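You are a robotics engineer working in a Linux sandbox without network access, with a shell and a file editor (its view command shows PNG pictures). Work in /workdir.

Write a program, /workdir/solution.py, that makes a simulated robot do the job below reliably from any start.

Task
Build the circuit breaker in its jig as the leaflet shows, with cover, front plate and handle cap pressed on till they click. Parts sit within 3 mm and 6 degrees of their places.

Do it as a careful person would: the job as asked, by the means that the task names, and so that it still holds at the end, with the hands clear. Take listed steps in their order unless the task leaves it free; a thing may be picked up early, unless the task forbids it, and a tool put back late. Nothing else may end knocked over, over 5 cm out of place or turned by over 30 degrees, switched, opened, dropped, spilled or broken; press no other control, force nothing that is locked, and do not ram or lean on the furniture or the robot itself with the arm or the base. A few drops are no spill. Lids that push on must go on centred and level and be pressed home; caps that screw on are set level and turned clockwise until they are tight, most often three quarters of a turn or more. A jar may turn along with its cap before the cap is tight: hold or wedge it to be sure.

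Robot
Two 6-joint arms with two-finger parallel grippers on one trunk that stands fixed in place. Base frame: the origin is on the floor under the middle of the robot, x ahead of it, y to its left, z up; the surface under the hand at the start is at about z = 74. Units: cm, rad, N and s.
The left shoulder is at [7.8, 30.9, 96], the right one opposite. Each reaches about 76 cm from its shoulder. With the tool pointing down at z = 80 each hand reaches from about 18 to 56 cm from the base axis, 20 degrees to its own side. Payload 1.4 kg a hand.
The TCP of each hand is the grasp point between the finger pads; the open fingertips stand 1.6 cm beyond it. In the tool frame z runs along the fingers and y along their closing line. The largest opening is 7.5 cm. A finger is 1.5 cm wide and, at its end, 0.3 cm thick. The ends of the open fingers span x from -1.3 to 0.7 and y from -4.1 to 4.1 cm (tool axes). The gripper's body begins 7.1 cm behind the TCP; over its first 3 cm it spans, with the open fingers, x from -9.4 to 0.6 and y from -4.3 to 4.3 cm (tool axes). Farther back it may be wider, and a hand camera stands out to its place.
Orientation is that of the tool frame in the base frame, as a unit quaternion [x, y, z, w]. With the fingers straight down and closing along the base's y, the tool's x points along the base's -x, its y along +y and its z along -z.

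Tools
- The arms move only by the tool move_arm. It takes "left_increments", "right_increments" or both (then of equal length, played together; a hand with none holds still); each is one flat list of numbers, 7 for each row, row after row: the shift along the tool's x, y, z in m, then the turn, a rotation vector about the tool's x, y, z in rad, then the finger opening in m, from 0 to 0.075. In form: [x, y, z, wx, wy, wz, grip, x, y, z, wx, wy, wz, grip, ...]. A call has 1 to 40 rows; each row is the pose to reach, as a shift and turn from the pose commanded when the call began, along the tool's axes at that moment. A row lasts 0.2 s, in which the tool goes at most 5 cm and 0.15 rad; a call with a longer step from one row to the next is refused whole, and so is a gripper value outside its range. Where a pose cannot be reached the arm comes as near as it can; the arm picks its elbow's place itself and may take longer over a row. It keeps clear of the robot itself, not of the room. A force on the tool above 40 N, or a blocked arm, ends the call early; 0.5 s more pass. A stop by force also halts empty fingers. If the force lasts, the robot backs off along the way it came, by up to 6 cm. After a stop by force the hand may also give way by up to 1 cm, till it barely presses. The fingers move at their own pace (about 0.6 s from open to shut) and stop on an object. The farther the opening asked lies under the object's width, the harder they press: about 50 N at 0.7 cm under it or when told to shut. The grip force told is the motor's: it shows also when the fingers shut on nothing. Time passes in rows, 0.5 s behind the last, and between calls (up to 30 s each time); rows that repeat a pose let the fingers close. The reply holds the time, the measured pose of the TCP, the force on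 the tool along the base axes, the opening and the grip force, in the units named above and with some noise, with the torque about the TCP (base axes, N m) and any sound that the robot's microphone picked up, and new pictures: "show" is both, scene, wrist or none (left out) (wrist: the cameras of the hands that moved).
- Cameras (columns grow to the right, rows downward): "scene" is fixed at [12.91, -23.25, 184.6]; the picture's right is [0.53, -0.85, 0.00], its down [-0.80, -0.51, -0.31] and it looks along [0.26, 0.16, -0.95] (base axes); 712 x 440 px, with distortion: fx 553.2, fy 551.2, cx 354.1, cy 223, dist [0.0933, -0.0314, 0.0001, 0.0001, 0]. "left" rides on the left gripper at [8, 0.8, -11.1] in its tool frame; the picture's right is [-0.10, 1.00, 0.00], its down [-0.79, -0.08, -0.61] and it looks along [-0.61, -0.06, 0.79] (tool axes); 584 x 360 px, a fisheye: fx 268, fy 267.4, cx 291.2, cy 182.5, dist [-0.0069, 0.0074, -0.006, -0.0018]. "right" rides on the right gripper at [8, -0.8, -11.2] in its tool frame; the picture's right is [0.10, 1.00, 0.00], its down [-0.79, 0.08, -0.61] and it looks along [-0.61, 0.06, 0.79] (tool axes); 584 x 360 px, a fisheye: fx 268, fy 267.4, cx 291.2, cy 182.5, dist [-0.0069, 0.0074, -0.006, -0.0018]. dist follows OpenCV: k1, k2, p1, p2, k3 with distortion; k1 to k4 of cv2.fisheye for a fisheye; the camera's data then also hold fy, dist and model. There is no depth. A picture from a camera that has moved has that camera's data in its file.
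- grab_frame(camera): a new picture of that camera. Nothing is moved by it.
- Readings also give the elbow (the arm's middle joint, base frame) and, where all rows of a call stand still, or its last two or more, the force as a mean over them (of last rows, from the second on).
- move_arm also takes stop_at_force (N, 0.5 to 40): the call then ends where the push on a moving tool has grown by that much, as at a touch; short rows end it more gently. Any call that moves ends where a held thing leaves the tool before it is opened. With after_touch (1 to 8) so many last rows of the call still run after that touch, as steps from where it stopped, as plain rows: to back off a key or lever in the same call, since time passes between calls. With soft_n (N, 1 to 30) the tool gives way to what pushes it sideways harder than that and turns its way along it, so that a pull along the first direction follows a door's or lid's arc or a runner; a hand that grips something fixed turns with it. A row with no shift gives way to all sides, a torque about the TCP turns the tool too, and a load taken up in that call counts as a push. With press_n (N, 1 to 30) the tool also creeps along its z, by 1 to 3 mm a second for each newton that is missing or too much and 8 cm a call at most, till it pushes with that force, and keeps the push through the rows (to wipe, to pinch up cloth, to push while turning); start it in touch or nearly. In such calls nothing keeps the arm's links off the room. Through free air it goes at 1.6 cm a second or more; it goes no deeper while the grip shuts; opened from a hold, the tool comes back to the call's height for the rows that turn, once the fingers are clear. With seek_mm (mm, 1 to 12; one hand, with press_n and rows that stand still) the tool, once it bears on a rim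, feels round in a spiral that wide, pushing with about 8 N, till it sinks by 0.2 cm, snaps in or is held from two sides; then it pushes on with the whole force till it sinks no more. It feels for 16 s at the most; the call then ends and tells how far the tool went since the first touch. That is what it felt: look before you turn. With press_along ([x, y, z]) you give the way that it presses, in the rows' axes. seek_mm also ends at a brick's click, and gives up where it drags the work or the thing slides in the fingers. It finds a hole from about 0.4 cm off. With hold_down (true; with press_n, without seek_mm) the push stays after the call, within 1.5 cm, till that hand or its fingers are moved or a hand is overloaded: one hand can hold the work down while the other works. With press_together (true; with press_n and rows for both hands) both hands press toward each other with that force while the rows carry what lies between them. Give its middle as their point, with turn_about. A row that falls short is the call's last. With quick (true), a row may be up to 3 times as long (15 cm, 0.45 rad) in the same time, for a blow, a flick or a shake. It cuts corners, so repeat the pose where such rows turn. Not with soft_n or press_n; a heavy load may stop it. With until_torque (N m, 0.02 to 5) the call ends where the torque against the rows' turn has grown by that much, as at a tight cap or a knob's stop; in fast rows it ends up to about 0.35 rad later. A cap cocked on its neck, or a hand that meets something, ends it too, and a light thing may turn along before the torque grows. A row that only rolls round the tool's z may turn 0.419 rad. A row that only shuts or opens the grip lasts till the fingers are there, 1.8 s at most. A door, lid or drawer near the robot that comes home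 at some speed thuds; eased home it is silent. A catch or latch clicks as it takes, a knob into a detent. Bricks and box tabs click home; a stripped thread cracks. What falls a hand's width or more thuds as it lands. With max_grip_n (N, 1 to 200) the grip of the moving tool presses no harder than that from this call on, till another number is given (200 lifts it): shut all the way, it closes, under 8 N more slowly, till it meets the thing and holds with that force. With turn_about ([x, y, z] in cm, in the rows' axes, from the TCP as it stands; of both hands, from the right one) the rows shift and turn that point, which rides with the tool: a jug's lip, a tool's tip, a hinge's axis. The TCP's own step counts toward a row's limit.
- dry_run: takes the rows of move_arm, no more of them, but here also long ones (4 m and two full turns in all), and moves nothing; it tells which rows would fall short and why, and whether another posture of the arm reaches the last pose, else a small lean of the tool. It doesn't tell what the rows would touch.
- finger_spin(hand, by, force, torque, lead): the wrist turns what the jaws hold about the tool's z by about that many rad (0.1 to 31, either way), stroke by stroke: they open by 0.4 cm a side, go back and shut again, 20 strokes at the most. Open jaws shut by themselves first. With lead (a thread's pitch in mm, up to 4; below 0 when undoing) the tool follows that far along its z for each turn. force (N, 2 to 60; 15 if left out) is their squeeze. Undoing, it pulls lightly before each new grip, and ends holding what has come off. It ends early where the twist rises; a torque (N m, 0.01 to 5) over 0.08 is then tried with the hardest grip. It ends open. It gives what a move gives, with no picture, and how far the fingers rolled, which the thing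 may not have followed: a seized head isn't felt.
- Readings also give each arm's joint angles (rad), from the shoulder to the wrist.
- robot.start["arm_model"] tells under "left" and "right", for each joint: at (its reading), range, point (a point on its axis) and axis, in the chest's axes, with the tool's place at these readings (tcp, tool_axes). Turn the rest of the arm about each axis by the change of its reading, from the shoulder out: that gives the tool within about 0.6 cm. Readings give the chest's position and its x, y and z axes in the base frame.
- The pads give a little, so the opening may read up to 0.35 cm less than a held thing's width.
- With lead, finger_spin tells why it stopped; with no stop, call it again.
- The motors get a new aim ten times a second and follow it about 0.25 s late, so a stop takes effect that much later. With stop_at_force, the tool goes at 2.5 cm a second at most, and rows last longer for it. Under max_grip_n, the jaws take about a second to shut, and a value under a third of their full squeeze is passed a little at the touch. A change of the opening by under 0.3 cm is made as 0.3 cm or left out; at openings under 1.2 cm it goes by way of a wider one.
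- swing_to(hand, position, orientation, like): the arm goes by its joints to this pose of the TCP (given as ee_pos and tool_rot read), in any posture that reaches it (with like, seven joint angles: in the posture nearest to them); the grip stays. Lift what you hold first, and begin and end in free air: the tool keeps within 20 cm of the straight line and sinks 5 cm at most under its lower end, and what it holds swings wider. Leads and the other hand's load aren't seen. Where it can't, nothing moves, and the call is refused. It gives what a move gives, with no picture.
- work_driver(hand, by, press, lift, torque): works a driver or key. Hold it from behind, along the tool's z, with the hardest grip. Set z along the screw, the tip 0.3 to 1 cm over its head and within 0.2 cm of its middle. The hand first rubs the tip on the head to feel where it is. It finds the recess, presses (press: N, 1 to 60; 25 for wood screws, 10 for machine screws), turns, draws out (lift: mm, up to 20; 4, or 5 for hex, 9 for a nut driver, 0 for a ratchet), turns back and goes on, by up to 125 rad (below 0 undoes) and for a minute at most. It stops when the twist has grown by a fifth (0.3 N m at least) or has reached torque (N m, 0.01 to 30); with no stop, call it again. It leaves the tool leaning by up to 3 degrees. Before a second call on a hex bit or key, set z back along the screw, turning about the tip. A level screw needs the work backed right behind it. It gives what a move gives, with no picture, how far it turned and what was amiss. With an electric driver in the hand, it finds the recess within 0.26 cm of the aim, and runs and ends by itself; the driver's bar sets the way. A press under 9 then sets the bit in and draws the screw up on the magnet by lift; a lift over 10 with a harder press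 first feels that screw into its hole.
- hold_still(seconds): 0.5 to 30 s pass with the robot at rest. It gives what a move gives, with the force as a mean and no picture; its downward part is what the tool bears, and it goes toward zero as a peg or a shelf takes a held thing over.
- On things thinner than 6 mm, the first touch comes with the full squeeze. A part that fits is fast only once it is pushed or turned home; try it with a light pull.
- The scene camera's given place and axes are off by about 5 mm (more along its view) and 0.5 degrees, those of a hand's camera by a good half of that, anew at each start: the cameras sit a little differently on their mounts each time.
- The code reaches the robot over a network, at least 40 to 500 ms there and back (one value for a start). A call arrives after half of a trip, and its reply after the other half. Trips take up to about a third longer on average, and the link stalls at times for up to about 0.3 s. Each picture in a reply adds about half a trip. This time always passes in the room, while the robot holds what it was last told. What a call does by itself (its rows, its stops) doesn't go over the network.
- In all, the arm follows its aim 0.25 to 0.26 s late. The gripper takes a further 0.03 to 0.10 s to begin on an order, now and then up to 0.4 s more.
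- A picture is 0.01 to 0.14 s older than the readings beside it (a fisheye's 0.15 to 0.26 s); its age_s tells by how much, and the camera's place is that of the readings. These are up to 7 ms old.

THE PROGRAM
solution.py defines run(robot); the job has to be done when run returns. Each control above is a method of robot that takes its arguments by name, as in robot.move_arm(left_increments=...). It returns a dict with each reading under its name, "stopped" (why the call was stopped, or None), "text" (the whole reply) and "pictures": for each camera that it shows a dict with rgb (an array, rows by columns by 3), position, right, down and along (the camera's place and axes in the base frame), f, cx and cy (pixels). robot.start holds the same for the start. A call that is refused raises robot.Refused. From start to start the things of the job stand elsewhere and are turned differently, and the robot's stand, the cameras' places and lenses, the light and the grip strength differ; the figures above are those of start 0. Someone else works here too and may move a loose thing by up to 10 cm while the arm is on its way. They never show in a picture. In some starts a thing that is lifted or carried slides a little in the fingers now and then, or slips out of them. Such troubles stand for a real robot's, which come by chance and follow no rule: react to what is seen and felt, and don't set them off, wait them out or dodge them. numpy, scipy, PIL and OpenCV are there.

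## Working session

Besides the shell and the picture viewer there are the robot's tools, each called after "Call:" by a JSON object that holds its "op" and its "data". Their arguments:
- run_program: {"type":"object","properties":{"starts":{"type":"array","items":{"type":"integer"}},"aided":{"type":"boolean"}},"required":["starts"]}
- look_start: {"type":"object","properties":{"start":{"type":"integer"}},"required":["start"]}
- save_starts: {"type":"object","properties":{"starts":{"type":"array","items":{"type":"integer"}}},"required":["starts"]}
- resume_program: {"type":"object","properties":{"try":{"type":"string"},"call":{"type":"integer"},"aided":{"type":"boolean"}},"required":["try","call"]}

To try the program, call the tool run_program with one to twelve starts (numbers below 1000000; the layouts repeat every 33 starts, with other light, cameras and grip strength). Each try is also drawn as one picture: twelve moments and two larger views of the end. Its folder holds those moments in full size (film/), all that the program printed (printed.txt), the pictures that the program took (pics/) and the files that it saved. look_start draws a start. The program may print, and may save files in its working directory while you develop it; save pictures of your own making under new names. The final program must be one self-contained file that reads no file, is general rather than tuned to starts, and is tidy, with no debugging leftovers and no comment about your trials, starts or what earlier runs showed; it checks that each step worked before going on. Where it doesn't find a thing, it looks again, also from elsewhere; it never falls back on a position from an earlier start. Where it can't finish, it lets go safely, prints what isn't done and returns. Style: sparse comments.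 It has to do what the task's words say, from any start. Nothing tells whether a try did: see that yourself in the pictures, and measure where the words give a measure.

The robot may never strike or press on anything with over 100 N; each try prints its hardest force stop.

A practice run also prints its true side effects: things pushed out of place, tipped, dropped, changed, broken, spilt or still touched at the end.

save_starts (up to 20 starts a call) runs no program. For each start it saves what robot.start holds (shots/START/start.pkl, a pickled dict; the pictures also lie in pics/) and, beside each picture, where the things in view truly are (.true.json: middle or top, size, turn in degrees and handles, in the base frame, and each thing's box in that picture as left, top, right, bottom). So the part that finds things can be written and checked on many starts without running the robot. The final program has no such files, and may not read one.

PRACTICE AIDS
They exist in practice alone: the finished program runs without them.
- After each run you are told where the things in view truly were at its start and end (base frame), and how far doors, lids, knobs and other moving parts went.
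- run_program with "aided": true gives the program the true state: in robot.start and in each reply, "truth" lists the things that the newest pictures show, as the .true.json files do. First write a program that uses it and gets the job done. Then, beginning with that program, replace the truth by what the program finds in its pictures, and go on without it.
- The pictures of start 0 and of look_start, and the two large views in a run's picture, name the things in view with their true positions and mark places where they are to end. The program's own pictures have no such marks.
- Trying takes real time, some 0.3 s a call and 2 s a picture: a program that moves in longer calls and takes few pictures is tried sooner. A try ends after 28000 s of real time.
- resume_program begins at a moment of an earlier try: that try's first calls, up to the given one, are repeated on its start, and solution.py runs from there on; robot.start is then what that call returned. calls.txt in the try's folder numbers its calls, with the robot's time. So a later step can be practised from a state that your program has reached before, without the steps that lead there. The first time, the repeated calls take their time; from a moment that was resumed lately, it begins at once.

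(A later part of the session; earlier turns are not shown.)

```bash
cd /workdir && cat src/j_plan.py
```

```text
# ---------------------------------------------------------------- planning a move

PAD = np.array([(x, 0, z) for z in np.arange(1.58, -0.8, -0.1) for x in np.arange(0.55, finger_at(z)[1], -0.1)])
LEANS = [*range(-180, 180, 10), -45, -35, 35, 45]
SPREADS = (0.3, 0.9, 1.5, 2.2)
BENCH = pose((50, 0, TABLE + 20))
DICE = np.random.default_rng(0)


class Grasps:
    """The ways to hold a kind of part: the tool's poses in the part's frame, before and after the fingers shut.

    Askew they reach farther: as they shut they turn the part into line, or tilt a barrier in its slot.
    """

    def __init__(self, kind, askew, rest):
        found, self.kind = [], kind
        for n, (axes, reluctance, *bounds) in enumerate(kind.holds):
            lo, hi = np.reshape(bounds, (3, 2)).T
            for axis, lean, flip in itertools.product(map('xyz'.index, axes), LEANS, (0, 180)):
                tool = turn(EZ, 90 * (axis == 0)) @ turn(EX, 90 * (axis == 2)) @ turn(EY, lean) @ DOWN @ turn(EZ, flip)
                ticks = [np.linspace(a, b, 2 * int((b - a) / 1.2) + 3) for a, b in zip(lo, hi)]
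                ticks[2], ticks[axis] = np.arange(hi[2] - 0.1, lo[2], -0.2), [(lo[axis] + hi[axis]) / 2]
                tips = np.array(list(itertools.product(*ticks)))
                tools = shifted(np.tile(tool, (len(tips), 1, 1)), tips - 1.63 * tool[:3, 2])
                pads = apply(tools, PAD)
                on = ((pads > lo) & (pads < hi)).all(2)
                area = on.sum(1) * 0.01 + 1e-9
                middle = (pads * on[..., None]).sum(1) * 0.01 / area[:, None]
                cost = reluctance + 1.2 / area + 0.3 * np.linalg.norm((middle - kind.balance)[:, :2], axis=1)
                width, across = (hi - lo)[[axis, 1 - axis]]
                span = width + min(across, 3) * abs(np.sin(np.radians(askew)))
                about = EX if kind is BARRIER else kind.rests[rest][2, :3]
                aside = np.cross(about, np.eye(3)[axis]) * width / 2 * np.tan(np.radians(askew))
                least = np.minimum(*[((pads + s > lo) & (pads + s < hi)).all(2).sum(1) for s in (aside, -aside)]) * 0.01
                for i in np.flatnonzero((area > 0.7) & (least > 0.55) & (on[:, -len(PAD) // 8:].mean(1) < 0.2)):
                    pivot = pose(EZ * 0.75 if kind is BARRIER else middle[i])
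                    slanted = pivot @ turn(about, askew) @ inv(pivot) @ tools[i]
                    found.append((slanted, tools[i], width, span, cost[i] + abs(askew) / 10, hash((n, axis, lean, flip))))
        self.poses, self.shut, self.width, self.span, self.cost, self.family = map(np.array, zip(*found))

    @functools.lru_cache(None)
    def lying(self, rest):
        """How much wider than the part the fingers may open round it as it lies (0: they don't fit), and the gap under them."""
        place = BENCH @ self.kind.rests[rest]
        relief, tools, (spread, gap) = Relief([(self.kind.shape, place, 0)]), place @ self.poses, np.zeros((2, len(self.cost)))
        i = np.flatnonzero((tools[:, 2, 2] < -0.3) & (np.abs(tools[:, 2, 1]) < 0.2))
        gap[i] = relief.gap(tools[i], np.minimum(self.span[i] + SPREADS[0] + 0.2, OPEN))
        i = np.flatnonzero(gap > 0.2)
        for more in SPREADS[1:]:
            i = i[relief.gap(tools[i], np.minimum(self.span[i] + more + 0.2, OPEN)) > 0.2]
            spread[i] = more
        return spread, gap

    def usable(self, rest):
        return self.lying(rest)[0] > 0

    def fitting(self, place, relief, i):
        """For the grasps i of a part that lies there: the cost of how tight it is, and the opening to come with."""
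        tools, (own, gap) = place @ self.poses[i], self.lying(rest_of(self.kind, place))
        spread, left = np.zeros(len(i)), np.flatnonzero(own[i] > 0)
        for more in SPREADS:
            left = left[(own[i[left]] >= more) & (relief.gap(tools[left], np.minimum(self.span[i[left]] + more, OPEN)) > 0.2)]
            spread[left] = more
        cost = np.where(spread > 0.5, 0.5 / np.maximum(spread, 0.5) ** 2, np.inf) + 2 * np.maximum(0.6 - gap[i], 0)
        return cost, np.minimum(self.span[i] + spread, OPEN)

    def leaders(self, cost, each=1):
        """The cheapest grasps of each family."""
        order = np.argsort(cost)[:np.isfinite(cost).sum()]
        return np.array([i for f in np.unique(self.family[order]) for i in order[self.family[order] == f][:each]], int)


class Makeshifts(Grasps):
    """Grasps for a part that has fallen."""

    def __init__(self, kind, poses, shut, width, span, cost, family):
        self.kind, self.poses, self.shut, self.family = kind, poses, shut, family
        self.width, self.span, self.cost = (values + np.zeros(len(poses)) for values in (width, span, cost))

    def lying(self, rest):
        return np.full(len(self.poses), SPREADS[-1]), np.ones(len(self.poses))


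class Pinches(Makeshifts):
    """The ways to take up a barrier that lies flat: by its edges, with the fingertips on the table."""

    def __init__(self):
        ways = itertools.product((0.7, 1.3), (-90, 90), range(-45, 46, 15), (0, 180))
        poses = np.array([pose(EZ * z) @ turn(EX, side + lean) @ turn(EZ, 90) @ DOWN @ turn(EZ, flip) @ pose(EZ * -1.5)
                          for z, side, lean, flip in ways])
        super().__init__(BARRIER, np.vstack([poses, CAPSIZE @ poses]), np.vstack([poses, poses]), 5.5, 5.5, 0, np.arange(2 * len(poses)))

    def fitting(self, place, relief, i):
        cost, opening = super().fitting(shifted(place, EZ * 0.6), relief, i)
        return np.where((abs(place[2, 0]) < 0.35) & ((place @ self.poses[i])[:, 2, 2] < -0.6), cost, np.inf), opening


class Clutches(Makeshifts):
    """Rough holds from above on a part in whatever attitude: good enough to carry it to the open table."""

    def __init__(self, thing):
        points = apply(thing.place, np.vstack([DICE.dirichlet([0.2] * len(v), 300) @ v for v in thing.kind.shape.solids]))
        balance, found = pose(apply(thing.place, thing.kind.balance)), []
        for yaw, lean, x, z in itertools.product(range(0, 360, 10), range(-45, 46, 15), (-1.4, -0.7, 0, 0.7, 1.4), (-2.6, -1.9, -1.2, -0.5)):
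            tool = balance @ turn(EZ, yaw) @ turn(EY, lean) @ DOWN @ pose((x, 0, z))
            own = apply(inv(tool), points)
            own = own[(own[:, 0] > finger_at(own[:, 2])[1] - 0.2) & (own[:, 0] < 0.8) & (own[:, 2] < 1.8)]
            pads = own[(own[:, 0] < 0.5) & (own[:, 2] < 1.2) & (own[:, 2] > -1)]
            if len(pads) > 10 and np.ptp(own[:, 1]) < OPEN - 0.8:
                low, high = own[:, 1].min(), own[:, 1].max()
                aside = pads[pads[:, 1].argmin()] - pads[pads[:, 1].argmax()]
                cost = 1.3 * (high - low) + aside[1] + np.hypot(x, z + 0.7) / 2 + DICE.random() / 3
                found.append((tool @ pose(EY * (low + high) / 2), high - low, cost, yaw * 100 + lean))
        tools, span, cost, family = map(np.array, zip(*found))
        super().__init__(thing.kind, inv(thing.place) @ tools, inv(thing.place) @ tools, 0.6, span, cost, family)


known_grasps, PINCHES = functools.lru_cache(None)(Grasps), Pinches()


def grasps_of(kind):
    return known_grasps(kind, 0, 0)


def ways_to_take(thing, askew):
    """The grasps for a part as it lies. If it leans, the fingers come level and right it as they shut."""
    if has_fallen(thing):
        return PINCHES
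    ways = known_grasps(thing.kind, askew, rest_of(thing.kind, thing.place) if askew else 0)
    if not (thing.host and thing.home):
        pads = thing.place @ ways.poses @ pose(EZ * 0.8)
        closing, rise = pads[:, :3, 1], pads[:, 2:3, 1]
        swing = np.cross(EZ, closing) * np.tan(np.where(abs(rise) < 0.6, rise, 0))
        pads[:, :3, :3] = Rotation.from_rotvec(swing).as_matrix() @ pads[:, :3, :3]
        ways, lying = copy.copy(ways), ways.lying
        ways.poses, ways.lying = inv(thing.place) @ pads @ pose(EZ * -0.8), lying
    return ways


def is_stray(thing):
    return thing.kind is BARRIER and not thing.host


def has_fallen(thing):
    return is_stray(thing) and (abs(thing.place[2, 1]) > 0.5 or thing.place[2, 2] < -0.5)


def rest_of(kind, place):
    return int(np.argmax([rest[2, :3] @ place[2, :3] for rest in kind.rests]))


def strain(arm, tools, rise, fussy=1.0):
    """What it costs to work at these poses and up to that far over them. A stretched arm is unsteady."""
    low, high, lean = arm.aim(tools), arm.aim(shifted(tools, EZ * rise)), tilt(tools @ DOWN)
    room = np.minimum(arm.chain.room(low), arm.chain.room(high))
    awkward = (lean / 45) ** 2 + (lean / 60) ** 6 + 8 * np.maximum(0.8 - np.minimum(low, high)[..., 2], 0) ** 2
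    return np.where(room > 0.03, fussy * awkward + 0.03 / np.maximum(room, 0.03), np.inf)


class Plan:
    """One move of a part with one hand: to its seat (goal in the jig, with a drop), to the table or to the other hand (onward)."""

    def __init__(self, cost, thing, arm=None, grasps=None, i=0, opening=0, goal=None, drop=None, onward=None):
        self.cost, self.thing, self.arm, self.opening = cost, thing, arm, opening
        self.goal, self.drop, self.onward = goal, drop, onward
        if grasps:
            self.grasp, self.shut, self.width, self.span = grasps.poses[i], grasps.shut[i], grasps.width[i], grasps.span[i]
            self.grasps, self.family = grasps, grasps.family[i]

    def shun(self):
        self.grasps.cost[self.grasps.family == self.family] += 0.6


def cheapest(plans):
    return min(plans, key=lambda plan: plan.cost)


def seatings(world, kind, seat):
    """For each arm and each way round: (arm, goal, cost of each grasp, how far each must let the part drop)."""
    grasps, relief, found = grasps_of(kind), world.relief(), []
    for goal, arm in itertools.product(seat @ np.array(kind.turns), world.arms):
        tools = world.jig.place @ goal @ grasps.poses
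        cost, drop = np.full((2, len(tools)), np.inf)
        i = np.flatnonzero(grasps.usable(0))
        cost[i] = grasps.cost[i] + strain(arm, tools[i], kind.gates[0, 0] + 3, 5 if kind.clicks else 2)
        i = i[np.isfinite(cost[i])]
        drop[i] = np.maximum(0.15 - relief.holding(tools[i], grasps.width[i]), 0)
        cost[drop > kind.drop + 0.15] = np.inf
        i = np.flatnonzero(np.isfinite(cost))
        worst = np.minimum(*[relief.holding(tools[i] @ pose(EX * s), grasps.width[i]) for s in (-0.25, 0.25)])
        cost[i] += 2 * np.clip(0.4 - worst - kind.drop, 0, 0.6) + drop[i] + 12 * np.maximum(drop[i] - kind.drop, 0)
        found.append((arm, goal, cost, drop))
    return found


def takings(world, thing, grasps, relief):
    """The cost of each grasp for each arm where the thing lies, and the openings."""
    i = np.flatnonzero(grasps.usable(rest_of(thing.kind, thing.place)))
    cost, opening = np.full((2, len(grasps.cost)), np.inf), np.zeros(len(grasps.cost))
    cost[:, i] = [strain(arm, thing.place @ grasps.poses[i], 2.5) for arm in world.arms]
    i = np.flatnonzero(np.isfinite(cost).any(0))
    tight, opening[i] = grasps.fitting(thing.place, relief, i)
    cost[:, i] += tight
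    return dict(zip(world.arms, cost)), opening


def direct(world, thing, seated, askew=0):
    if has_fallen(thing):
        return Plan(np.inf, thing)
    grasps, plans = ways_to_take(thing, askew), []
    taken, opening = takings(world, thing, grasps, world.relief([thing]))
    for arm, goal, cost, drop in seated:
        i = np.argmin(cost + taken[arm])
        plans.append(Plan(cost[i] + taken[arm][i] + abs(askew) / 5, thing, arm, grasps, i, opening[i], goal, drop[i]))
    return cheapest(plans)


def free_spots(world, kind, relief):
    bare = relief.over(GROUND[..., None, :], relief.fine) >= 0
    clear = np.minimum(cv2.distanceTransform(bare.astype(np.uint8), cv2.DIST_L2, 3) * CELL, world.inland - 1)
    x, y, _ = np.moveaxis(GROUND, -1, 0)
    merit = np.minimum(clear - norm(np.ptp(kind.shape.points, axis=0)[:2]) / 2, 4) - np.hypot(x - 40, y / 2) / 50
    merit[(x < 25) | (x > 58) | (np.abs(y) > 45)], spots = -9, []
    while len(spots) < 16 and merit.max() > 0.6:
        spots.append(GROUND.reshape(-1, 3)[merit.argmax()])
        merit[np.linalg.norm(GROUND - spots[-1], axis=2) < 8] = -9
    return spots


def relay(world, thing, seated=(), rest=0, askew=0, skip=()):
    """The best move to a free spot on the table; with seated, the first of the two that bring the part to its seat.

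    With no rest, the part is clutched as it lies and left to settle by itself.
    """
    kind, relief = thing.kind, world.relief([thing, *skip])
    if rest is None:
        grasps, lying = Clutches(thing), pose(r=thing.place[:3, :3])
    else:
        grasps, lying = ways_to_take(thing, askew), kind.rests[rest]
    taken, opening = takings(world, thing, grasps, relief)
    over = np.cross(lying[:3, :3] @ thing.place[2, :3], EZ)  # a part that is turned over is left to fall the last bit
    tipped = pose(r=rot(over * 0.25)) @ lying
    tipped = shifted(tipped, EZ * (0.8 * (rest is None) - apply(tipped, kind.shape.points)[:, 2].min()))
    spots = np.array([shifted(turn(EZ, a), spot) @ pose(-apply(lying, kind.shape.centre) * (1, 1, 0))
                      for spot in free_spots(world, kind, relief) for a in range(0, 360, 15)]).reshape(-1, 4, 4)

    def legs(ways, options, posture, each):
        found = [(arm, ways.leaders(np.where(ways.usable(rest), cost, np.inf), each), cost) for arm, cost in options]
        return [(arm, ways, posture, i, cost[i] + strain(arm, spots[:, None] @ posture @ ways.shut[i], 2.5))
                for arm, i, cost in found if len(i)]

    def checked(found, k):
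        results = []
        for arm, ways, posture, i, cost in found:
            few = np.argsort(cost[k])[:8]
            total = cost[k, few] + ways.fitting(spots[k] @ posture, relief, i[few])[0]
            results.append((total.min(), arm, i[few[total.argmin()]]))
        return min(results, key=lambda r: r[0])

    best = Plan(np.inf, thing)
    first = len(spots) and legs(grasps, [(arm, cost + grasps.cost) for arm, cost in taken.items()], tipped, 2)
    second = first and legs(grasps_of(kind), [(arm, cost) for arm, _, cost, _ in seated], lying, 1)
    if not first or seated and not second:
        return best
    far = np.linalg.norm(spots[:, :3, 3] - thing.place[:3, 3], axis=1)
    extra = 1 + (far / 100 if seated else DICE.random(len(spots)) + 9 * (far < 8))
    bound = extra + 0.5 * np.min([leg[-1].min(1) for leg in first], 0) + np.min([leg[-1].min(1) for leg in second] or [0], 0)
    for k in np.argsort(bound)[:60]:
        if bound[k] < best.cost:
            cost, arm, i = checked(first, k)
            total = extra[k] + 0.5 * cost + (checked(second, k)[0] if seated else 0)
            if total < best.cost:
                best = Plan(total, thing, arm, grasps, i, opening[i], spots[k] @ tipped)
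    return best


def detour(world, thing, seated, askew):
    """A move to a spot from where the part can be brought to its seat in two more; else one that rights it a little."""
    kind, best = thing.kind, Plan(np.inf, thing)
    rests = [k for k in np.argsort([-rest[2, 2] for rest in kind.rests]) if kind.rests[k][2, 2] > thing.place[2, 2] - 0.1]
    for rest in rests:
        for _ in range(6):
            plan = relay(world, thing, rest=rest, askew=askew)
            if np.isinf(plan.cost):
                break
            onward = relay(world, Thing(kind, plan.goal), seated, skip=[thing]).cost
            plan.cost += min(onward, 20 - 3 * kind.rests[rest][2, 2] - norm((plan.goal - thing.place)[2, :3]))
            best = cheapest([best, plan])
            if best.cost < 6:
                return best
    return best


def extent(tools, opening, way):
    """How far along that way the hand takes up room at each of these poses."""
    own = way @ tools[:, :3, :3]
    return tools[:, :3, 3] @ way + np.maximum((own @ HAND_POINTS.T).max(1) + 1.2, (own @ finger_points(opening).T).max(1) + 0.5)


def retreat(arm):
    return EY * 8 * np.sign(arm.chain.base[1])


def passing(world, thing, askew, taker, goal, cost, drop):
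    """The best move of a barrier to the other hand, with a plane between the two hands."""
    giver, relief, best, flat = world.other(taker), world.relief([thing]), Plan(np.inf, thing), has_fallen(thing)
    first, second = ways_to_take(thing, askew), grasps_of(BARRIER)
    taken, opening = takings(world, thing, first, relief)
    i, j = np.flatnonzero(np.isfinite(taken[giver])), np.flatnonzero(np.isfinite(cost))
    meetings = list(itertools.product((30, 38, 46), (-7, 0, 7), range(-90, 91, 30) if flat else (-25, 0, 25)))
    for bearing in range(0, 360, 90) if len(i) and len(j) else ():
        ways = [(turn(EZ, bearing) @ turn(EY, -rise))[:3, 0] for rise in (0, 8, 16, 30, 40, 45)]
        ends = np.array([extent(first.shut[i], opening[i].max(), way) for way in ways]) - 0.8 * flat
        begins = np.array([-extent(second.poses[j], 2.5, -way) for way in ways])
        borders = np.arange(-2, 7, 0.2)[:, None, None]
        for x, y, yaw in meetings if (ends.min(1) < begins.max(1)).any() else ():
            place = pose((x, y, TABLE + 13)) @ turn(EZ, yaw - bearing - 90 * np.sign(giver.chain.base[1]))
            offered = place @ first.shut[i]
            giving = (first.cost + taken[giver])[i] + strain(giver, offered, 1, 0.2)
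            for share in (0, 0.5, 1):
                giving[relief.over(apply(offered, HAND_POINTS[::3]) + share * retreat(giver), relief.wide) < 2] = np.inf
            giving = np.where(ends < borders, giving, np.inf).reshape(-1, len(i))
            taking = np.where(begins > borders, cost[j] + strain(taker, place @ second.poses[j], 6, 0.3), np.inf).reshape(-1, len(j))
            totals = 2 + abs(yaw) / 100 + giving.min(1) + taking.min(1)
            k = totals.argmin()
            if totals[k] < best.cost:
                a, b = i[giving[k].argmin()], j[taking[k].argmin()]
                onward = Plan(0, thing, taker, second, b, 2.5, goal, drop[b])
                best = Plan(totals[k], thing, giver, first, a, opening[a], place, onward=onward)
    return best


def by_stages(world, things, seated, best):
    """Tries the ways over other spots on the table, and moving a neighbour away, while the best plan is poor."""
    for askew, enough in ((0, 3.2), (15, 7), (-15, 7), (30, 12), (-30, 12)):
        if best.cost > enough:
            best = cheapest([best] + [relay(world, thing, seated, 0, askew) for thing in things])
    for thing in things:
        for askew, enough in ((0, 7), (15, 30), (-15, 30), (30, 30), (-30, 30)):
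            if best.cost > enough:
                best = cheapest([best, detour(world, thing, seated, askew)])
        others = [t for t in world.loose() if t is not thing and norm(t.middle - thing.middle) < 20]
        for other in sorted(others, key=lambda t: norm(t.middle - thing.middle)):
            if best.cost > (30 if norm(other.middle - thing.middle) > other.kind.shape.radius + 5 else 7):
                freed = min(relay(world, thing, seated, 0, askew, [other]).cost for askew in (0, 15, -15))
                if freed + 2 < best.cost:
                    away = relay(world, other, rest=rest_of(other.kind, other.place))
                    away.cost = freed + 1 + away.cost / 2
                    best = cheapest([best, away])
    return best


def by_hands(world, things, seated, best, seat):
    """A barrier changes hands in the air, or comes over from the slot beside its seat. If it has fallen askew, it is laid flat."""
    for askew, enough in ((0, 7), (4, 13), (-4, 13), (7, 20), (-7, 20)):
        if best.cost > enough:
            best = cheapest([best] + [direct(world, thing, seated, askew) for thing in things])
        if best.cost > enough:
            best = cheapest([best] + [passing(world, thing, askew, *seating) for thing in things for seating in seated])
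    for thing in filter(is_stray, things):
        if np.isinf(best.cost) and not has_fallen(thing):
            best = relay(world, thing, seated)
        for way in sorted(thing.place @ BARRIER.twins, key=lambda t: t[2, 2] + 0.1 * DICE.random()):
            if np.isinf(best.cost):
                thing.local, thing.astray = way, True
                best = relay(world, thing, rest=int(np.argmax([rest[2, 1] * way[2, 1] for rest in BARRIER.rests])))
    beside = world.occupant(BARRIER, shifted(seat, EY * POLE))
    return direct(world, beside, seated) if beside and np.isinf(best.cost) else best


def plan_move(world, things, seat):
    """The next move that brings one of these parts nearer to the seat."""
    seated = seatings(world, things[0].kind, seat)
    if not np.isfinite([cost for _, _, cost, _ in seated]).any():
        raise Trouble('its place cannot be reached')
    best = cheapest(direct(world, thing, seated) for thing in things)
    best = by_hands(world, things, seated, best, seat) if things[0].kind is BARRIER else by_stages(world, things, seated, best)
    if np.isinf(best.cost):
        best = cheapest([best] + [relay(world, thing, rest=None) for thing in things if not thing.host])
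    if np.isinf(best.cost):
        raise Trouble('it cannot be taken hold of where it lies', things[0].middle)
    return best
```

```bash
cd /workdir && awk '$1>=212 && $1<=300' runs/029_start132/say.txt | cut -c1-200 | head -90
```

```text
213    rehearsed [-0.03 -0.02  0.01]
214    sight 1.22+0.77 [-0.06  0.05  0.1 ] -1.2
214    solved [-0.01  0.   -0.01] [-0.    0.01  0.  ]
215    at [0.01 0.06 0.02] [-0.3   0.21 -0.23] [-0.2  1.1  1.1]
216    grip 2.54 of 2.58
217    held 0.70 [-0.12  0.01 -0.02] [-0.    0.01  0.  ] bias 0.08
218    HEARD None stopped in row 6 (left hand): the held thing left the tool; the commanded pose is now the measured one
218 TROUBLE the splitter pack slipped out of the fingers
225    still there? handle cap [45.64 21.84 74.65] 1.89 [1. 1. 1.]
225    still there? contact crossbar [42.26 41.14 75.25] 1.80 [0.83 0.81 0.86]
225    looked; missing []
225 MARK 3
235    astray splitter pack 1.77 [26.77 34.4  75.51] [0. 1. 0.] | 1.76 [26.78 34.41 75.51] [ 0. -1.  0.] | 1.56 [27.05 34.44 75.3 ] [ 0.11 -0.99 -0.09] | 1.52 [27.07 34.44 75.16] [0.09 0.99 0.09] | 1.
235 splitter pack [4.7 3.4 1.8] spli [27. 35.] Lx50/40d0.2=5.5
237    rehearsed [-0.11 -0.11  0.04]
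238    sight 1.14+0.64 [ 0.13 -0.07  0.55] 0.2
239    at [ 0.62  0.14 -0.34] [-0.04  0.43 -0.38] [-3.3  0.3  7.8]
240    at [ 0.49 -0.1  -0.46] [-0.08  0.4  -0.3 ] [-3.2  0.5 10.6]
241    at [ 0.5  -0.11 -0.55] [ 0.1   0.98 -0.42] [-3.   0.1 13.6]
241 TROUBLE the fingers do not get down round the splitter pack
247    still there? contact crossbar [42.26 41.14 75.25] 1.54 [0.9  0.83 0.89]
247    still there? splitter pack [26.88 34.34 75.51] 1.79 [0.72 0.69 0.97]
247    looked; missing []
247 MARK 4
257    astray splitter pack 1.60 [26.73 34.55 75.51] [0. 1. 0.] | 1.56 [26.72 34.59 75.51] [ 0. -1.  0.] | 1.38 [26.75 34.56 75.51] [ 0. -1.  0.] | 1.08 [26.84 34.95 75.62] [ 1.   -0.02  0.09] | 0.62 
257 splitter pack [4.7 3.4 1.8] spli [27. 35.] Lx45/45d0.0=5.7
259    rehearsed [ 0.1   0.07 -0.45]
260    rehearsed [-0.07 -0.05 -0.31]
261    sight 1.20+0.67 [ 0.02 -0.11  0.58] 0.7
262    at [-0.05  0.09  0.14] [-0.22 -0.08  0.03] [-0.5  0.1  0.7]
263    grip 2.54 of 2.58
264    held 0.55 [0.18 0.02 0.03] [-0.02  0.05  0.05] bias 0.31
266    rehearsed [-0.04  0.07 -0.35]
267    jig 0.73 768 [-0.11 -0.05 -0.02] [ 0.15 -0.02 -0.21]
267    still 0.25 of 0.27
267    hand 0.66 [ 0.06 -0.01  0.04] [ 0.03 -0.31 -0.04] moved 0.06
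268    peck [0.26 0.01 1.88] [ 0.07 -0.64  0.03] 0.92 [-0.2  1.3  4.1] False
268    aim [-0. -0.] through 0.00 drop 0.13
269    jig 0.68 763 [-0.12 -0.06 -0.04] [ 0.17  0.   -0.37]
269    still 0.27 of 0.29
269    hand 0.61 [ 0.06 -0.01  0.03] [ 0.02  0.23 -0.02] moved 0.08
270    peck [ 0.17 -0.25  1.7 ] [-0.46 -0.57 -0.11] 0.92 [0.3 0.2 1.5] False
270    aim [-0.04  0.04] through 0.00 drop 0.13
271    peck [ 0.21 -0.07  1.89] [-0.02 -0.58  0.08] 0.92 [0.8 1.  3.6] False
271    aim [-0.07  0.04] through 0.00 drop 0.13
272    peck [0.06 0.05 1.9 ] [-0.01 -0.79 -0.01] 0.92 [-0.3  2.1  3.6] False
272    aim [-0.09  0.08] through 0.00 drop 0.13
273    jig 0.70 763 [-0.14 -0.1  -0.05] [ 0.09  0.04 -0.34]
273    still 0.28 of 0.28
273    hand 0.62 [ 0.07 -0.    0.01] [ 0.02  0.13 -0.01] moved 0.07
274    peck [ 0.12 -0.12  1.41] [-0.25 -0.41 -0.07] 0.92 [-0.6 -0.8  2.5] False
275    peck [ 0.11 -0.13  0.36] [-0.25 -0.48 -0.22] 0.01 [ 0.7 -0.4  1.1] False
276    peck [ 0.14 -0.15  0.14] [-0.33 -0.49 -0.04] -0.90 [0.5 0.9 4.3] False
276    aim [-0.12 -0.06] through 0.98 drop 0.13
276    end [-0.11 -0.28  0.1 ]
280    jig 0.68 794 [ 0.08 -0.09 -0.03] [ 0.13  0.28 -0.48]
280    sits 0.45 103
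280    off [-0.    0.69  0.3 ] [-0.98  0.06 -1.87] misfit 11.8
280    jig 0.68 782 [ 0.04 -0.04 -0.01] [ 0.16  0.25 -0.45]
280 MARK 4
280 MARK 0
280 splitter pack [32.5  12.5  74.37] spli [49. 12.] Lx30/46>[32. 12.]=5.2
282    rehearsed [-0.09 -0.    0.29]
283    sight 0.80+0.78 [-0.13 -0.04  0.05] -1.3
284    at [ 0.04  0.05 -0.11] [-0.07  0.03  0.19] [ 0.2 -0.4  0.9]
285    grip 2.51 of 2.58
286    held 0.84 [-0.12 -0.04 -0.01] [ 0.01  0.1  -0.02] bias 0.03
288    rehearsed [-0.16 -0.07 -0.44]
289    rehearsed [-0.14 -0.01 -0.1 ]
290    still 0.38 of 0.38
291    down [-0.05  0.3   0.32] [-1.1  1.7  3.2]
294 MARK 0
294 splitter pack [ 4.7 -3.4  1.8] spli [33. 13.] Rx10/10d0.1=2.3
297    rehearsed [ 0.33 -0.01 -0.28]
298    sight 1.23+0.94 [-0.17 -0.9   0.04] 0.2
298    solved [0.01 0.01 0.  ] [0.02 0.02 0.  ]
299    at [-0.14 -0.15 -0.03] [ 0.11 -0.23  0.38] [-1.  -0.1 -0.2]
300    grip 2.54 of 2.58
```

```bash
cd /workdir && cat src/c_parts.py && sed -n 1,320p src/i_find.py | grep -n "def " && cat dev.py | head -120
```

```text
# ---------------------------------------------------------------- the kit
# Parts are given as they stand in the breaker: x away from the robot, y to the left, z from their foot.

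TABLE, POLE = 74.0, 3.4
SLOTS = (-3.9, -1.3, 1.3, 3.9)
POLES = [(0, k * POLE, 0) for k in (-1, 0, 1)]


def bolt(x, y, z):
    return [peg('steel', (x, y, z), 0.67, 0.08, sides=12), peg('hole', (x, y, z), 0.48, 0.54, sides=6)]


def lug(inner, outer):
    return [box('steel', inner, outer, -1, 1, 0.35, 3.2), peg('hole', ((inner + outer) / 2, 0, 3.3), 0.29, 0.02, sides=6),
            peg('hole', (outer - 0.01, 0, 1.4), 0.71, 0.02, axis=0, sides=10)]


def jig_solids():
    quarter = bolt(7.9, 7.3, 0.81) + [
        box('steel', 6.79, 9.11, 5.41, 6.12, 0.81, 2.04), box('steel', 8.41, 9.11, 3.89, 5.41, 0.81, 2.04),
        box('black', 0.7, 6.95, 1.6, 1.8, 1.31, 3.62), box('black', 7.03, 7.22, 1.21, 2.19, 1.31, 3.62),
        box('black', 7.22, 8.25, 1.21, 1.4, 1.31, 3.62), box('black', 7.22, 8.25, 2, 2.19, 1.31, 3.62),
        box('black', 2.2, 2.34, 4.62, 4.98, 1.31, 3.62), box('black', 8, 8.25, 2.19, 4.98, 0.81, 1.92)]
    half = [box('black', -8.25, 8.25, 4.98, 5.25, 0.81, 3.62), box('black', -0.7, 0.7, 1.6, 1.8, 1.31, 2.36)]
    for x in (-6.19, -2.83, 3.22, 6.18):
        half += [box('black', x - 0.07, x + 0.07, y0, y1, 1.31, 3.62) for y0, y1 in ((1.24, 2.16), (4.64, 4.98))]
    return (mirrored(mirrored(quarter, 0) + half) + mirrored([box('black', 8, 8.25, -1.21, 1.21, 0.81, 1.92)], 0)
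            + spread([patch('board', -5.61, -3.4, -0.81, 0.81, 1.31)], POLES)
            + [box('board', -9.46, 9.46, -8.32, 8.32, 0, 0.81), box('black', -8.24, 8.24, -5.24, 5.24, 0.81, 1.31),
               box('black', 2.09, 2.31, -4.98, 4.98, 1.31, 1.8)])


def cover_solids():
    half = [box('white', -1.57, 1.57, 4.58, 5.26, 0.95, 3.73), box('white', -1.57, 1.57, 0.8, 2.26, 0.95, 3.73),
            box('grey', -1.57, 1.57, 2.26, 4.58, 2.3, 2.5), box('black', -1.2, 1.2, 0.8, 1.68, 3.73, 5.23)]
    end = [box('white', 1.57, 6.31, -5.26, 5.26, 0.95, 3.73), box('black', 1.2, 1.78, -1.68, 1.68, 3.73, 5.23)]
    vents = [patch('hole', x - 0.12, x + 0.12, -1.09, 1.09, 3.73) for x in (3.8, 4.4, 5, 5.6)]
    tabs = mirrored(mirrored([box('white', 1.35, 2.1, 4.65, 4.9, 0, 0.95)], 0))
    return (mirrored(half) + mirrored(end, 0) + spread(vents, POLES) + tabs
            + [patch('orange', -5.81, -3.31, 1.01, 4.41, 3.73)])


class Kind:
    """What a thing looks like, where it belongs and how it may be held.

    seats: places in the jig. holds: (closing axes, reluctance, bounds of the block that is held).
    gates: (height over the seat at which it meets a guide, play along x, play along y). drop: how far it may slide in
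    by itself. host: the part that it goes onto. twins: (axis, angles) of the turns after which it looks much the same.
    """

    def __init__(self, name, solids, marker, count=1, seats=(), holds=(), gates=(), drop=0.0, turns=(0,), host=None,
                 clicks=False, twins=None, label=None):
        self.name, self.shape, self.marker, self.count = name, Shape(solids), PAINTS.index(marker), count
        self.seats = [pose(s[:3]) @ turn(EZ, s[3] if len(s) > 3 else 0) for s in seats]
        self.holds, self.gates, self.drop, self.host, self.clicks, self.label = holds, np.array(gates), drop, host, clicks, label
        self.turns, middle = [turn(EZ, a) for a in turns], pose(self.shape.centre)
        self.twins = twins and np.array([middle @ turn(twins[0], a) @ inv(middle) for a in twins[1]])
        bounds = np.array([(v.min(0), v.max(0)) for v in self.shape.solids])
        bulk = np.ptp(bounds, axis=1).prod(1)
        self.balance = bulk @ bounds.mean(1) / bulk.sum()
        faces = np.unique(ConvexHull(self.shape.points).equations.round(4), axis=0)
        heights = -faces[:, :3] @ self.balance - faces[:, 3]
        stable = (heights[:, None] * (faces[:, :3] @ faces[:, :3].T) <= heights + 1e-3).all(1)
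        self.rests = [np.eye(4)]
        for face in faces[stable & (heights < 1.5 * self.balance[2])]:
            if all(rest[2, :3] @ face[:3] > -0.95 for rest in self.rests):
                axis = np.cross(EZ, face[:3]) if face[2] < 0.999 else EY
                self.rests.append(pose((0, 0, -face[3]), rot(axis / norm(axis) * np.arccos(-face[2]))))


JIG = Kind('jig', jig_solids(), 'board')
RACK_SOLIDS = [box('navy', -6.5, 6.5, -2.2, 2.2, 0, 0.5)] + mirrored(bolt(5.67, 0, 0.5), 0) + spread(
    mirrored([box('navy', 0.24, 0.55, -1.6, 1.6, 0.5, 2)], 0), [(x, 0, 0) for x in SLOTS])
RACK = Kind('rack', RACK_SOLIDS, 'navy', seats=[(x, 0, 0.5, 90) for x in SLOTS])
FULL_RACK = Kind('rack', RACK_SOLIDS + [box('grey', x - 0.14, x + 0.14, -2.75, 2.75, 0.5, 6.1) for x in SLOTS], 'navy')
CONTACT = Kind('fixed contact', lug(1.27, 2.75) + [
    box('copper', -2.75, 2.75, -1.01, 1.01, 0, 0.35), box('steel', -2.47, -1.85, -0.37, 0.37, 0.35, 0.51)],
    'copper', 3, [(5.16, y, 1.31) for y in (0, POLE, -POLE)],
    [('xyz', 0, 1.27, 2.75, -1, 1, 0, 3.2)], [(2.31, 0.6, 0.22), (0.55, 0.1, 0.12)], drop=0.1)
SPLITTER = Kind('splitter pack', mirrored([
    box('red', -1.29, 1.29, 1.29, 1.51, 0, 3.95), box('steel', -1.12, -0.02, 0.65, 1.29, 3.8, 3.9),
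    box('stack', -1.12, -0.02, 0.65, 1.29, 0.2, 3.8)]) + [
    box('red', 1.2, 1.29, -1.29, 1.29, 0, 3.75), box('steel', -0.02, 1.26, -1.29, 1.29, 3.8, 3.9),
    box('stack', -0.02, 1.2, -1.29, 1.29, 0.2, 3.8)],
    'red', 3, [(4.7, y, 1.8) for y in (0, POLE, -POLE)],
    [('yz', 0, -1.29, 1.29, -1.51, 1.51, 0, 3.95), ('x', 0.2, -1.29, 1.29, 0.65, 1.51, 0, 3.9),
     ('x', 0.2, -1.29, 1.29, -1.51, -0.65, 0, 3.9)], [(1.82, 0.11, 0.11)], drop=1.15)
TRIP = Kind('trip unit', lug(-0.97, -2.45) + mirrored([box('brown', -0.53, 2.45, 1.3, 1.51, 0, 4.25)]) + [
    box('steel', -0.36, 2.45, -1.3, 1.3, 4.1, 4.25), peg('blue', (1.36, 0, 4.25), 0.53, 0.06, sides=10),
    box('brown', 2.25, 2.45, -1.3, 1.3, 0, 1.15), box('brown', -0.53, 2.25, -1.3, 1.3, 0, 0.3),
    box('copper', -2.45, -0.53, -1, 1, 0, 0.35),
    box('hole', -0.2, 2.2, -1.3, 1.3, 0.35, 4.1), box('stack', 2.2, 2.3, -0.8, 0.8, 1.15, 4.1)],
    'brown', 3, [(-5.46, y, 1.31) for y in (0, POLE, -POLE)],
    [('yz', 0, -0.53, 2.45, -1.51, 1.51, 0, 4.25), ('x', 0.5, -0.53, 2.45, -1.51, 1.51, 0, 4.25),
     ('y', 0.3, -2.45, -0.97, -1, 1, 0, 3.2)], [(2.31, 0.12, 0.11), (0.55, 0.12, 0.12)], drop=1.3)
CROSSBAR = Kind('contact crossbar', spread([
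    box('cream', -2.65, -0.67, -1.08, 1.08, 0, 2.5), patch('copper', -2.36, -0.67, -0.34, 0.34, 2.5),
    box('copper', -0.67, 2.64, -0.4, 0.4, 0.45, 1.17)], POLES) + [box('cream', -2.27, -1.05, -4.88, 4.88, 0.1, 1.32)],
    'cream', 1, [(1.66, 0, 2.28)],
    [('xyz', 0, -2.65, -0.67, y - 1.08, y + 1.08, 0, 2.5) for _, y, _ in POLES] + [('y', 4, -0.67, 2.64, -0.4, 0.4, 0.2, 1.5)],
    [(3, 0.38, 0.2), (1.24, 0.1, 0.1)], drop=0.4)
TOGGLE = Kind('toggle mechanism', mirrored([
    box('mirror', -2.14, -0.4, 1.21, 1.48, 0, 4.55), box('mirror', 0.96, 2.14, 1.21, 1.48, 0, 4.55),
    box('mirror', -0.4, 0.96, 1.21, 1.48, 2.3, 4.55), box('hole', -1.7, 1.82, 0.41, 1.21, 3.8, 4.54)]) + [
    box('mirror', 0, 0.52, -0.39, 0.39, 4.55, 7.45), box('steel', -2.07, 2.04, -0.4, 0.4, 4.25, 4.56),
    box('brass', -2.04, -1.74, -1.21, 1.21, 4, 4.3), box('brass', 1.8, 2.1, -1.21, 1.21, 4, 4.3)],
    'hole', 1, [(-0.28, 0, 1.31)], [('y', 0, -2.14, 2.14, -1.48, 1.48, 2.3, 4.55), ('xy', 1, 0, 0.52, -0.39, 0.39, 4.55, 7.45)],
    [(4.25, 0.55, 0.5), (3.47, 1, 0.13), (2.3, 0.1, 0.11)], drop=0.4, twins=(EZ, (0, 180)))
COVER = Kind('cover', cover_solids(), 'orange', 1, [(0, 0, 2.67)],
             [(axis, reluctance, -1.78, 1.78, -1.68, 1.68, 3.73, 5.23) for axis, reluctance in (('x', 0), ('y', 1.5))],
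             [(2.15, 0.12, 0.13), (0.97, 0.09, 0.09)], clicks=True)
CLOSED = Shape(jig_solids() + spread(cover_solids(), [COVER.seats[0][:3, 3]]))
TERMINALS = [peg('brass', (x, y, 2.15), 0.22, 0.03, sides=6) for x in (-1.02, 1.02) for y in (-0.6, 0, 0.6)]
ALARM, SHUNT = (
    Kind(name, [box(paint, -1.5, 1.5, -1.1, 1.1, 0, 2.15)] + TERMINALS, paint, 1, [(0, y, 5.17)],
         [('xyz', 0, -1.5, 1.5, -1.1, 1.1, 0, 2.15)], [(1.23, 0.09, 0.09)], drop=0.6, host=COVER, twins=(EZ, (0, 180)), label=label)
    for name, paint, y, label in (('alarm switch', 'yellow', 3.42, ('AL', 1.15)), ('shunt release', 'blue', -3.42, ('SHT', 1.5))))
PLATE = Kind('front plate', mirrored([
    box('slate', -2.7, 2.7, 1.8, 5.03, 1.17, 1.37), box('slate', -2.7, 2.7, 4.83, 5.03, 0, 1.17)]) + mirrored([
    box('slate', 2.5, 2.7, -4.83, 4.83, 0, 1.17), box('slate', 1.88, 2.7, -1.8, 1.8, 1.17, 1.37)], 0) + [
    patch('orange', -2.68, -2.07, -4.9, 4.9, 1.37)],
    'orange', 1, [(0, 0, 6.4)], [('x', 0, -2.7, 2.7, -5.03, 5.03, 0, 1.37)], [(0.95, 0.5, 0.25), (0.4, 0.1, 0.1)],
    host=COVER, clicks=True)
CAP = Kind('handle cap', [box('red', -0.65, 0.65, -1.09, 1.09, 0, 2.18)], 'red', 1, [(-0.02, 0, 7.9)],
           [('xyz', 0, -0.65, 0.65, -1.09, 1.09, 0, 2.18)], [(0.86, 0.08, 0.08)], turns=(0, 180), host=TOGGLE, clicks=True,
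           twins=(EX, (0, 90, 180, 270)))
BARRIER = Kind('phase barrier', [box('grey', -2.75, -1.96, -0.25, 0.25, 0, 5.6), box('grey', -1.96, 2.75, -0.14, 0.14, 0, 5.6)],
               'grey', 4, [(10.03, -1.7, 1.31), (10.03, 1.7, 1.31), (-10.03, 1.7, 1.31, 180), (-10.03, -1.7, 1.31, 180)],
               [('y', 0, -1.96, 2.75, -0.14, 0.14, 0, 5.6)], [(2.31, 0.12, 0.08)], twins=(EY, (0, 90, 180, 270)))
SQUARE = Shape([box('grey', -2.75, 2.75, -0.16, 0.16, 0, 5.6)], plain=True)
CAPSIZE = pose(2 * BARRIER.shape.centre * EZ) @ turn(EX, 180)
LEAFLET = Kind('leaflet', [('paper', apply(turn(EY, -60), box('paper', 0, 29.7, -21, 21, -0.3, 0)[1]))], 'paper')
STAND = Shape([box('paper', x, 19, -21, 21, 0, min(1.73 * x + 1, 26)) for x in np.arange(0, 15, 0.5)], step=99)
ORDER = [CONTACT, SPLITTER, TRIP, CROSSBAR, TOGGLE, COVER, ALARM, SHUNT, PLATE, CAP, BARRIER]
SWELL = dict(zip(ORDER + [RACK], [(-2, 22), (-5, 11), (0, -14), (14, 14), (14, 9), (5, 6), (-10, -3), (-5, -7), (0, 0), (15, 24),
                                  (10, 10), (10, 10)]))


def swell(kind, sight):
    """How much larger than it is a thing shows along that line of sight; SWELL has it in thousandths, from the side and from above."""
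    return np.interp(abs(sight[2]) / norm(sight), (0.35, 0.85), SWELL.get(kind, (0, 0))) / 1000


SECTIONS = np.array([(-6.1, 0.48, -6.92, 0.34, 2.48), (-4.73, 0.51, -5.78, 0.26, 2.44),  # z, both x, both y of a finger
                     (-0.61, 0.59, -2.34, 0.02, 0.66), (1.63, 0.63, -0.47, 0, 0.31)])


def finger_at(z):
    return [np.interp(z, SECTIONS[:, 0], column) for column in SECTIONS.T[1:]]


def finger_solids(opening, paint):
    rings = [[(x, opening / 2 + y, s[0]) for x in s[1:3] for y in s[3:]] for s in SECTIONS]
    return mirrored([(paint, np.array(a + b)) for a, b in zip(rings, rings[1:])])


PALM = [box('finger', -9.4, 0.8, -5, 5, -10, -6.1), box('finger', -7.6, -1.2, -3.2, 3.2, -26, -10)]
8:def grounded(view, shape, t, rest=np.eye(4)):
16:def find_mount(arm, views):
27:def sight_jig(world, view, near, reach):
41:def find_jig(world, views):
51:def survey(world):
74:def clutter(world, views, height):
91:def find_leaflet(world, views):
106:def inland(mat):
117:def blobs(world, views, margin=0.7):
135:def clearest(world, views, point, radius, skip=()):
148:def shows(view, paint, point, radius):
154:def judge(world, thing, views, reach=0.7, skip=()):
166:def recognise(world, views, kind, spot, reach, rests, skip=()):
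190:def alike(kind, a, b, length, angle):
195:def observe(world, view, things, farthest=36):
205:def footprint(thing):
209:def overlap(a, b):
213:def missing(world):
218:def detect(world, views, fallen=False):
245:def free_fit(world, views, kind, place, spread=(1, 1, 1, 0.3, 0.3, 0.3), skip=()):
251:def stray_fits(world, views, kind, spot, reach):
268:def plausible(world, relief, kind, place):
275:def detect_stray(world, views, kind, spots):
289:def as_before(kind, place, before):
295:def detect_missing(world, views, spots, sought):
307:def take_stock(world):
import pickle,sys,os,glob,json,time
for f in sorted(glob.glob('/workdir/src/*.py')): exec(compile(open(f).read(),f,'exec'))
exec(compile(open('/workdir/devlog.py').read(),'devlog.py','exec'));LOUD=True
np.set_printoptions(precision=2,suppress=True,linewidth=170)
def load(run): return pickle.load(open(glob.glob(f'/workdir/runs/{run:03d}_*/log.pkl')[0],'rb'))
def pic(l): return list(l['pictures'].values())[0]
def start(i): return pickle.load(open(f'/workdir/shots/{i}/start.pkl','rb'))
def save(name,im): cv2.imwrite(f'/workdir/v/{name}.png',np.clip(im,0,255).astype(np.uint8)[...,::-1])
def grid(ims,n):
    ims=list(ims)
    while len(ims)%n: ims.append(np.zeros_like(ims[0]))
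    return np.vstack([np.hstack(ims[k:k+n]) for k in range(0,len(ims),n)])
def overlay(view,things,ks=None,c=None,w=160,size=460,gamma=.75,text='',reach=2):
    ks=range(len(things)) if ks is None else ks
    if c is None: c=view.pixels(apply(things[ks[0]][1],things[ks[0]][0].centre))[0]
    s=size/w;o=np.array(c)-w/2
    M=np.array([[s,0,-o[0]*s],[0,s,-o[1]*s]])
    im=cv2.warpAffine(view.rgb,M,(size,size),flags=cv2.INTER_CUBIC)
    im=np.ascontiguousarray((np.clip(im/255,0,1)**gamma*255).astype(np.uint8))
    for k in ks:
        if not len(things[k][0].marks): continue
        ol=Outline(view,[things[k]]+things[:k]+things[k+1:]);off,wt,_=ol.measure(things[k][1],reach)
        uv=(view.pixels(apply(things[k][1],ol.marks))-o)*s
        for u,f,ww in zip(uv,off,wt):
            cv2.circle(im,(int(u[0]*16),int(u[1]*16)),16,(255,0,255) if ww==0 or abs(f)>1 else (0,255,255),-1,cv2.LINE_AA,4)
    cv2.putText(im,str(text),(3,14),0,.5,(255,255,0),1)
    return im
def plot(series,w=320,h=240,title='',line=True):
    im=np.full((h,w,3),255,np.uint8);X=np.concatenate([np.asarray(s[0],float) for s in series]);Y=np.concatenate([np.asarray(s[1],float) for s in series])
    x0,x1,y0,y1=X.min(),X.max()+1e-9,Y.min(),Y.max()+1e-9
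    f=lambda x,y:(int(35+(x-x0)/(x1-x0)*(w-45)),int(h-20-(y-y0)/(y1-y0)*(h-40)))
    if y0<0<y1: cv2.line(im,f(x0,0),f(x1,0),(190,190,190))
    if x0<0<x1: cv2.line(im,f(0,y0),f(0,y1),(190,190,190))
    for (x,y),c in zip(series,[(0,0,220),(220,0,0),(0,150,0),(200,120,0),(150,0,150),(0,0,0)]*5):
        p=[f(a,b) for a,b in zip(x,y)]
        for a,b in zip(p,p[1:]):
            if line: cv2.line(im,a,b,tuple((k+400)//3 for k in c),1,cv2.LINE_AA)
        for a in p: cv2.circle(im,a,2,c,-1)
    for t,p in ((f'{y1:.3g}',(0,22)),(f'{y0:.3g}',(0,h-20)),(f'{x0:.3g}',(30,h-4)),(f'{x1:.3g}',(w-40,h-4)),(title,(60,12))): cv2.putText(im,t,p,0,.4,(0,0,0))
    return im
def runlog(run,s=None):
    f=glob.glob(f'/workdir/runs/{run:03d}_start{s if s is not None else "*"}')[0]
    if not os.path.exists(f+'/log.stream'): return pickle.load(open(f+'/log.pkl','rb'))
    d=dict(log=[],states={},marks={})
    for what,k,x in records(f+'/log.stream'):
        if what=='start': d['start']=x
        elif what=='log': d['log'].append(x)
        else: d[what][k]=x
    return d
class Replay:
    class Refused(Exception): pass
    def __init__(s,d): s.start=d['start'];s.log=d['log'];s.n=0
    def __getattr__(s,name):
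        def call(**kw):
            if s.n>=len(s.log): raise SystemExit('log ends')
            n,k,r=s.log[s.n];s.n+=1
            assert n==name,(s.n,n,name)
            return r
        return call
def truth(s):
    T={}
    for c in ('scene','left','right'):
        j=json.load(open(f'/workdir/shots/{s%33}/pics/000_{c}.true.json'));j=j if isinstance(j,list) else j.get('things',j)
        for t in j: T[(t['name'],tuple(t['centre']))]=t
    return list(T.values())
def surveyed(f,fn=None):
    d=pickle.load(open(f+'/log.pkl','rb'));G=[r for n,k,r in d['log'] if n=='grab_frame']
    class R:
        start=d['start']
        def grab_frame(s,camera): return G.pop(0)
    w=World(R());w.look=lambda arm,*a:[arm.picture()] if G and arm.side in G[0]['pictures'] else []
    return w,(fn or survey)(w)
class Resume(Replay):
    def __init__(s,d,n): Replay.__init__(s,d);s.n=n
def at(run,s,n):
    """world as of the last mark at or before call n, with a replaying robot"""
    d=runlog(run,s);m=max(k for k in d['marks'] if k<=n);r=Resume(d,m);w=thaw(World(r),d['marks'][m][1]);return w,r,d['marks'][m][0]

@functools.lru_cache(3)
def cached(run,s): return runlog(run,s)
def state(run,s,n):
    """world after call n was worked on, and the last picture up to then"""
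    d=cached(run,s);w=thaw(World(Resume(d,0)),pickle.loads(d['states'][min(n,max(d['states']))]))
    m=max(i for i in range(n) if d['log'][i][0]=='grab_frame');v=thaw(World(Resume(d,m)),pickle.loads(d['states'][m]))
    side=d['log'][m][1]['camera'];view=[a for a in v.arms if a.side==side][0].picture()
    arm=[a for a in w.arms if a.side==side][0];view.arm=arm;view.held=arm.held if view.held else None;o=w.other(arm);view.beside=[(hand(round(o.opening,1)),o.tool)]
    return w,view
def drawn(w,view,things,c=None,width=200,size=460,text=''):
    sh=w.scene(view,things);mine=[(t.kind.shape,view.tool@shifted(t.local,-t.bias) if isinstance(t,Held) else t.place) for t in things]
    return overlay(view,mine+sh,range(len(things)),c,width,size,text=text)
def commands(run,s):
    """per move: (n, side, joint commands of the rows, q before, q after, force)"""
    d=cached(run,s);st=d['start'];out=[];C={h:Chain(st,h) for h in('left','right')}
    rd=lambda r,h:pose(r[h+'_ee_pos'],Rotation.from_quat(r[h+'_tool_rot']).as_matrix())
    T={h:rd(st,h) for h in C};Q={h:C[h].inverse(T[h]) for h in C}
    for n,(name,kw,r) in enumerate(d['log']):
        if name!='move_arm': continue
        h='left' if 'left_increments' in kw else 'right';R=np.reshape(kw[h+'_increments'],(-1,7))
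        P=np.array([T[h]]+[T[h]@pose(x[:3]*100,rot(x[3:6])) for x in R]);q=C[h].inverse(rd(r,h))
        out.append((n+1,h,C[h].inverse(P),Q[h],q,np.array(r[h+'_wrist_force'])));Q[h]=q
        T[h]=rd(r,h) if r['stopped'] or 'out of reach' in r['text'] else P[-1]
    return out
import re
def pecks(run,s):
    """(n, kind, seat, off(6), z commanded, force, last of its round)"""
    out=[];L=open('/workdir/runs/%03d_start%d/say.txt'%(run,s)).read().split('\n');K={k.name:k for k in ORDER}
    for i,l in enumerate(L):
        m=re.match(r'\d+ ([a-z ]+) \[([^\]]*)\] \w+ \[',l)
        if m and m[1] in K: kind=K[m[1]];p=np.array(m[2].split(),float);seat=min(kind.seats,key=lambda t:norm(t[:3,3]-p))
        if ' peck ' in l:
            v=[np.array(x.split(),float) for x in re.findall(r'\[([^\]]*)\]',l)]
            out.append((int(l.split()[0]),kind,seat,np.r_[v[1],np.radians(v[2])],float(re.search(r'\] (-?[\d.]+) \[',l)[1]),v[3],' peck ' not in L[i+1]))
    return out
def world_at(run,s,n):
    d=cached(run,s);w=thaw(World(Resume(d,0)),pickle.loads(d['states'][min(n,max(d['states']))]))
    if w.inland is None and w.all(JIG): w.inland=np.maximum(GROUND[...,0]-w.jig.middle[0]+20,0)
    return w
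def sidepic(run,s,n,width=150,size=460):
    w,v=state(run,s,n);a=w.other(v.arm)
    if a.held: sh=[(BARRIER.shape,a.tool@a.held.place)]
```

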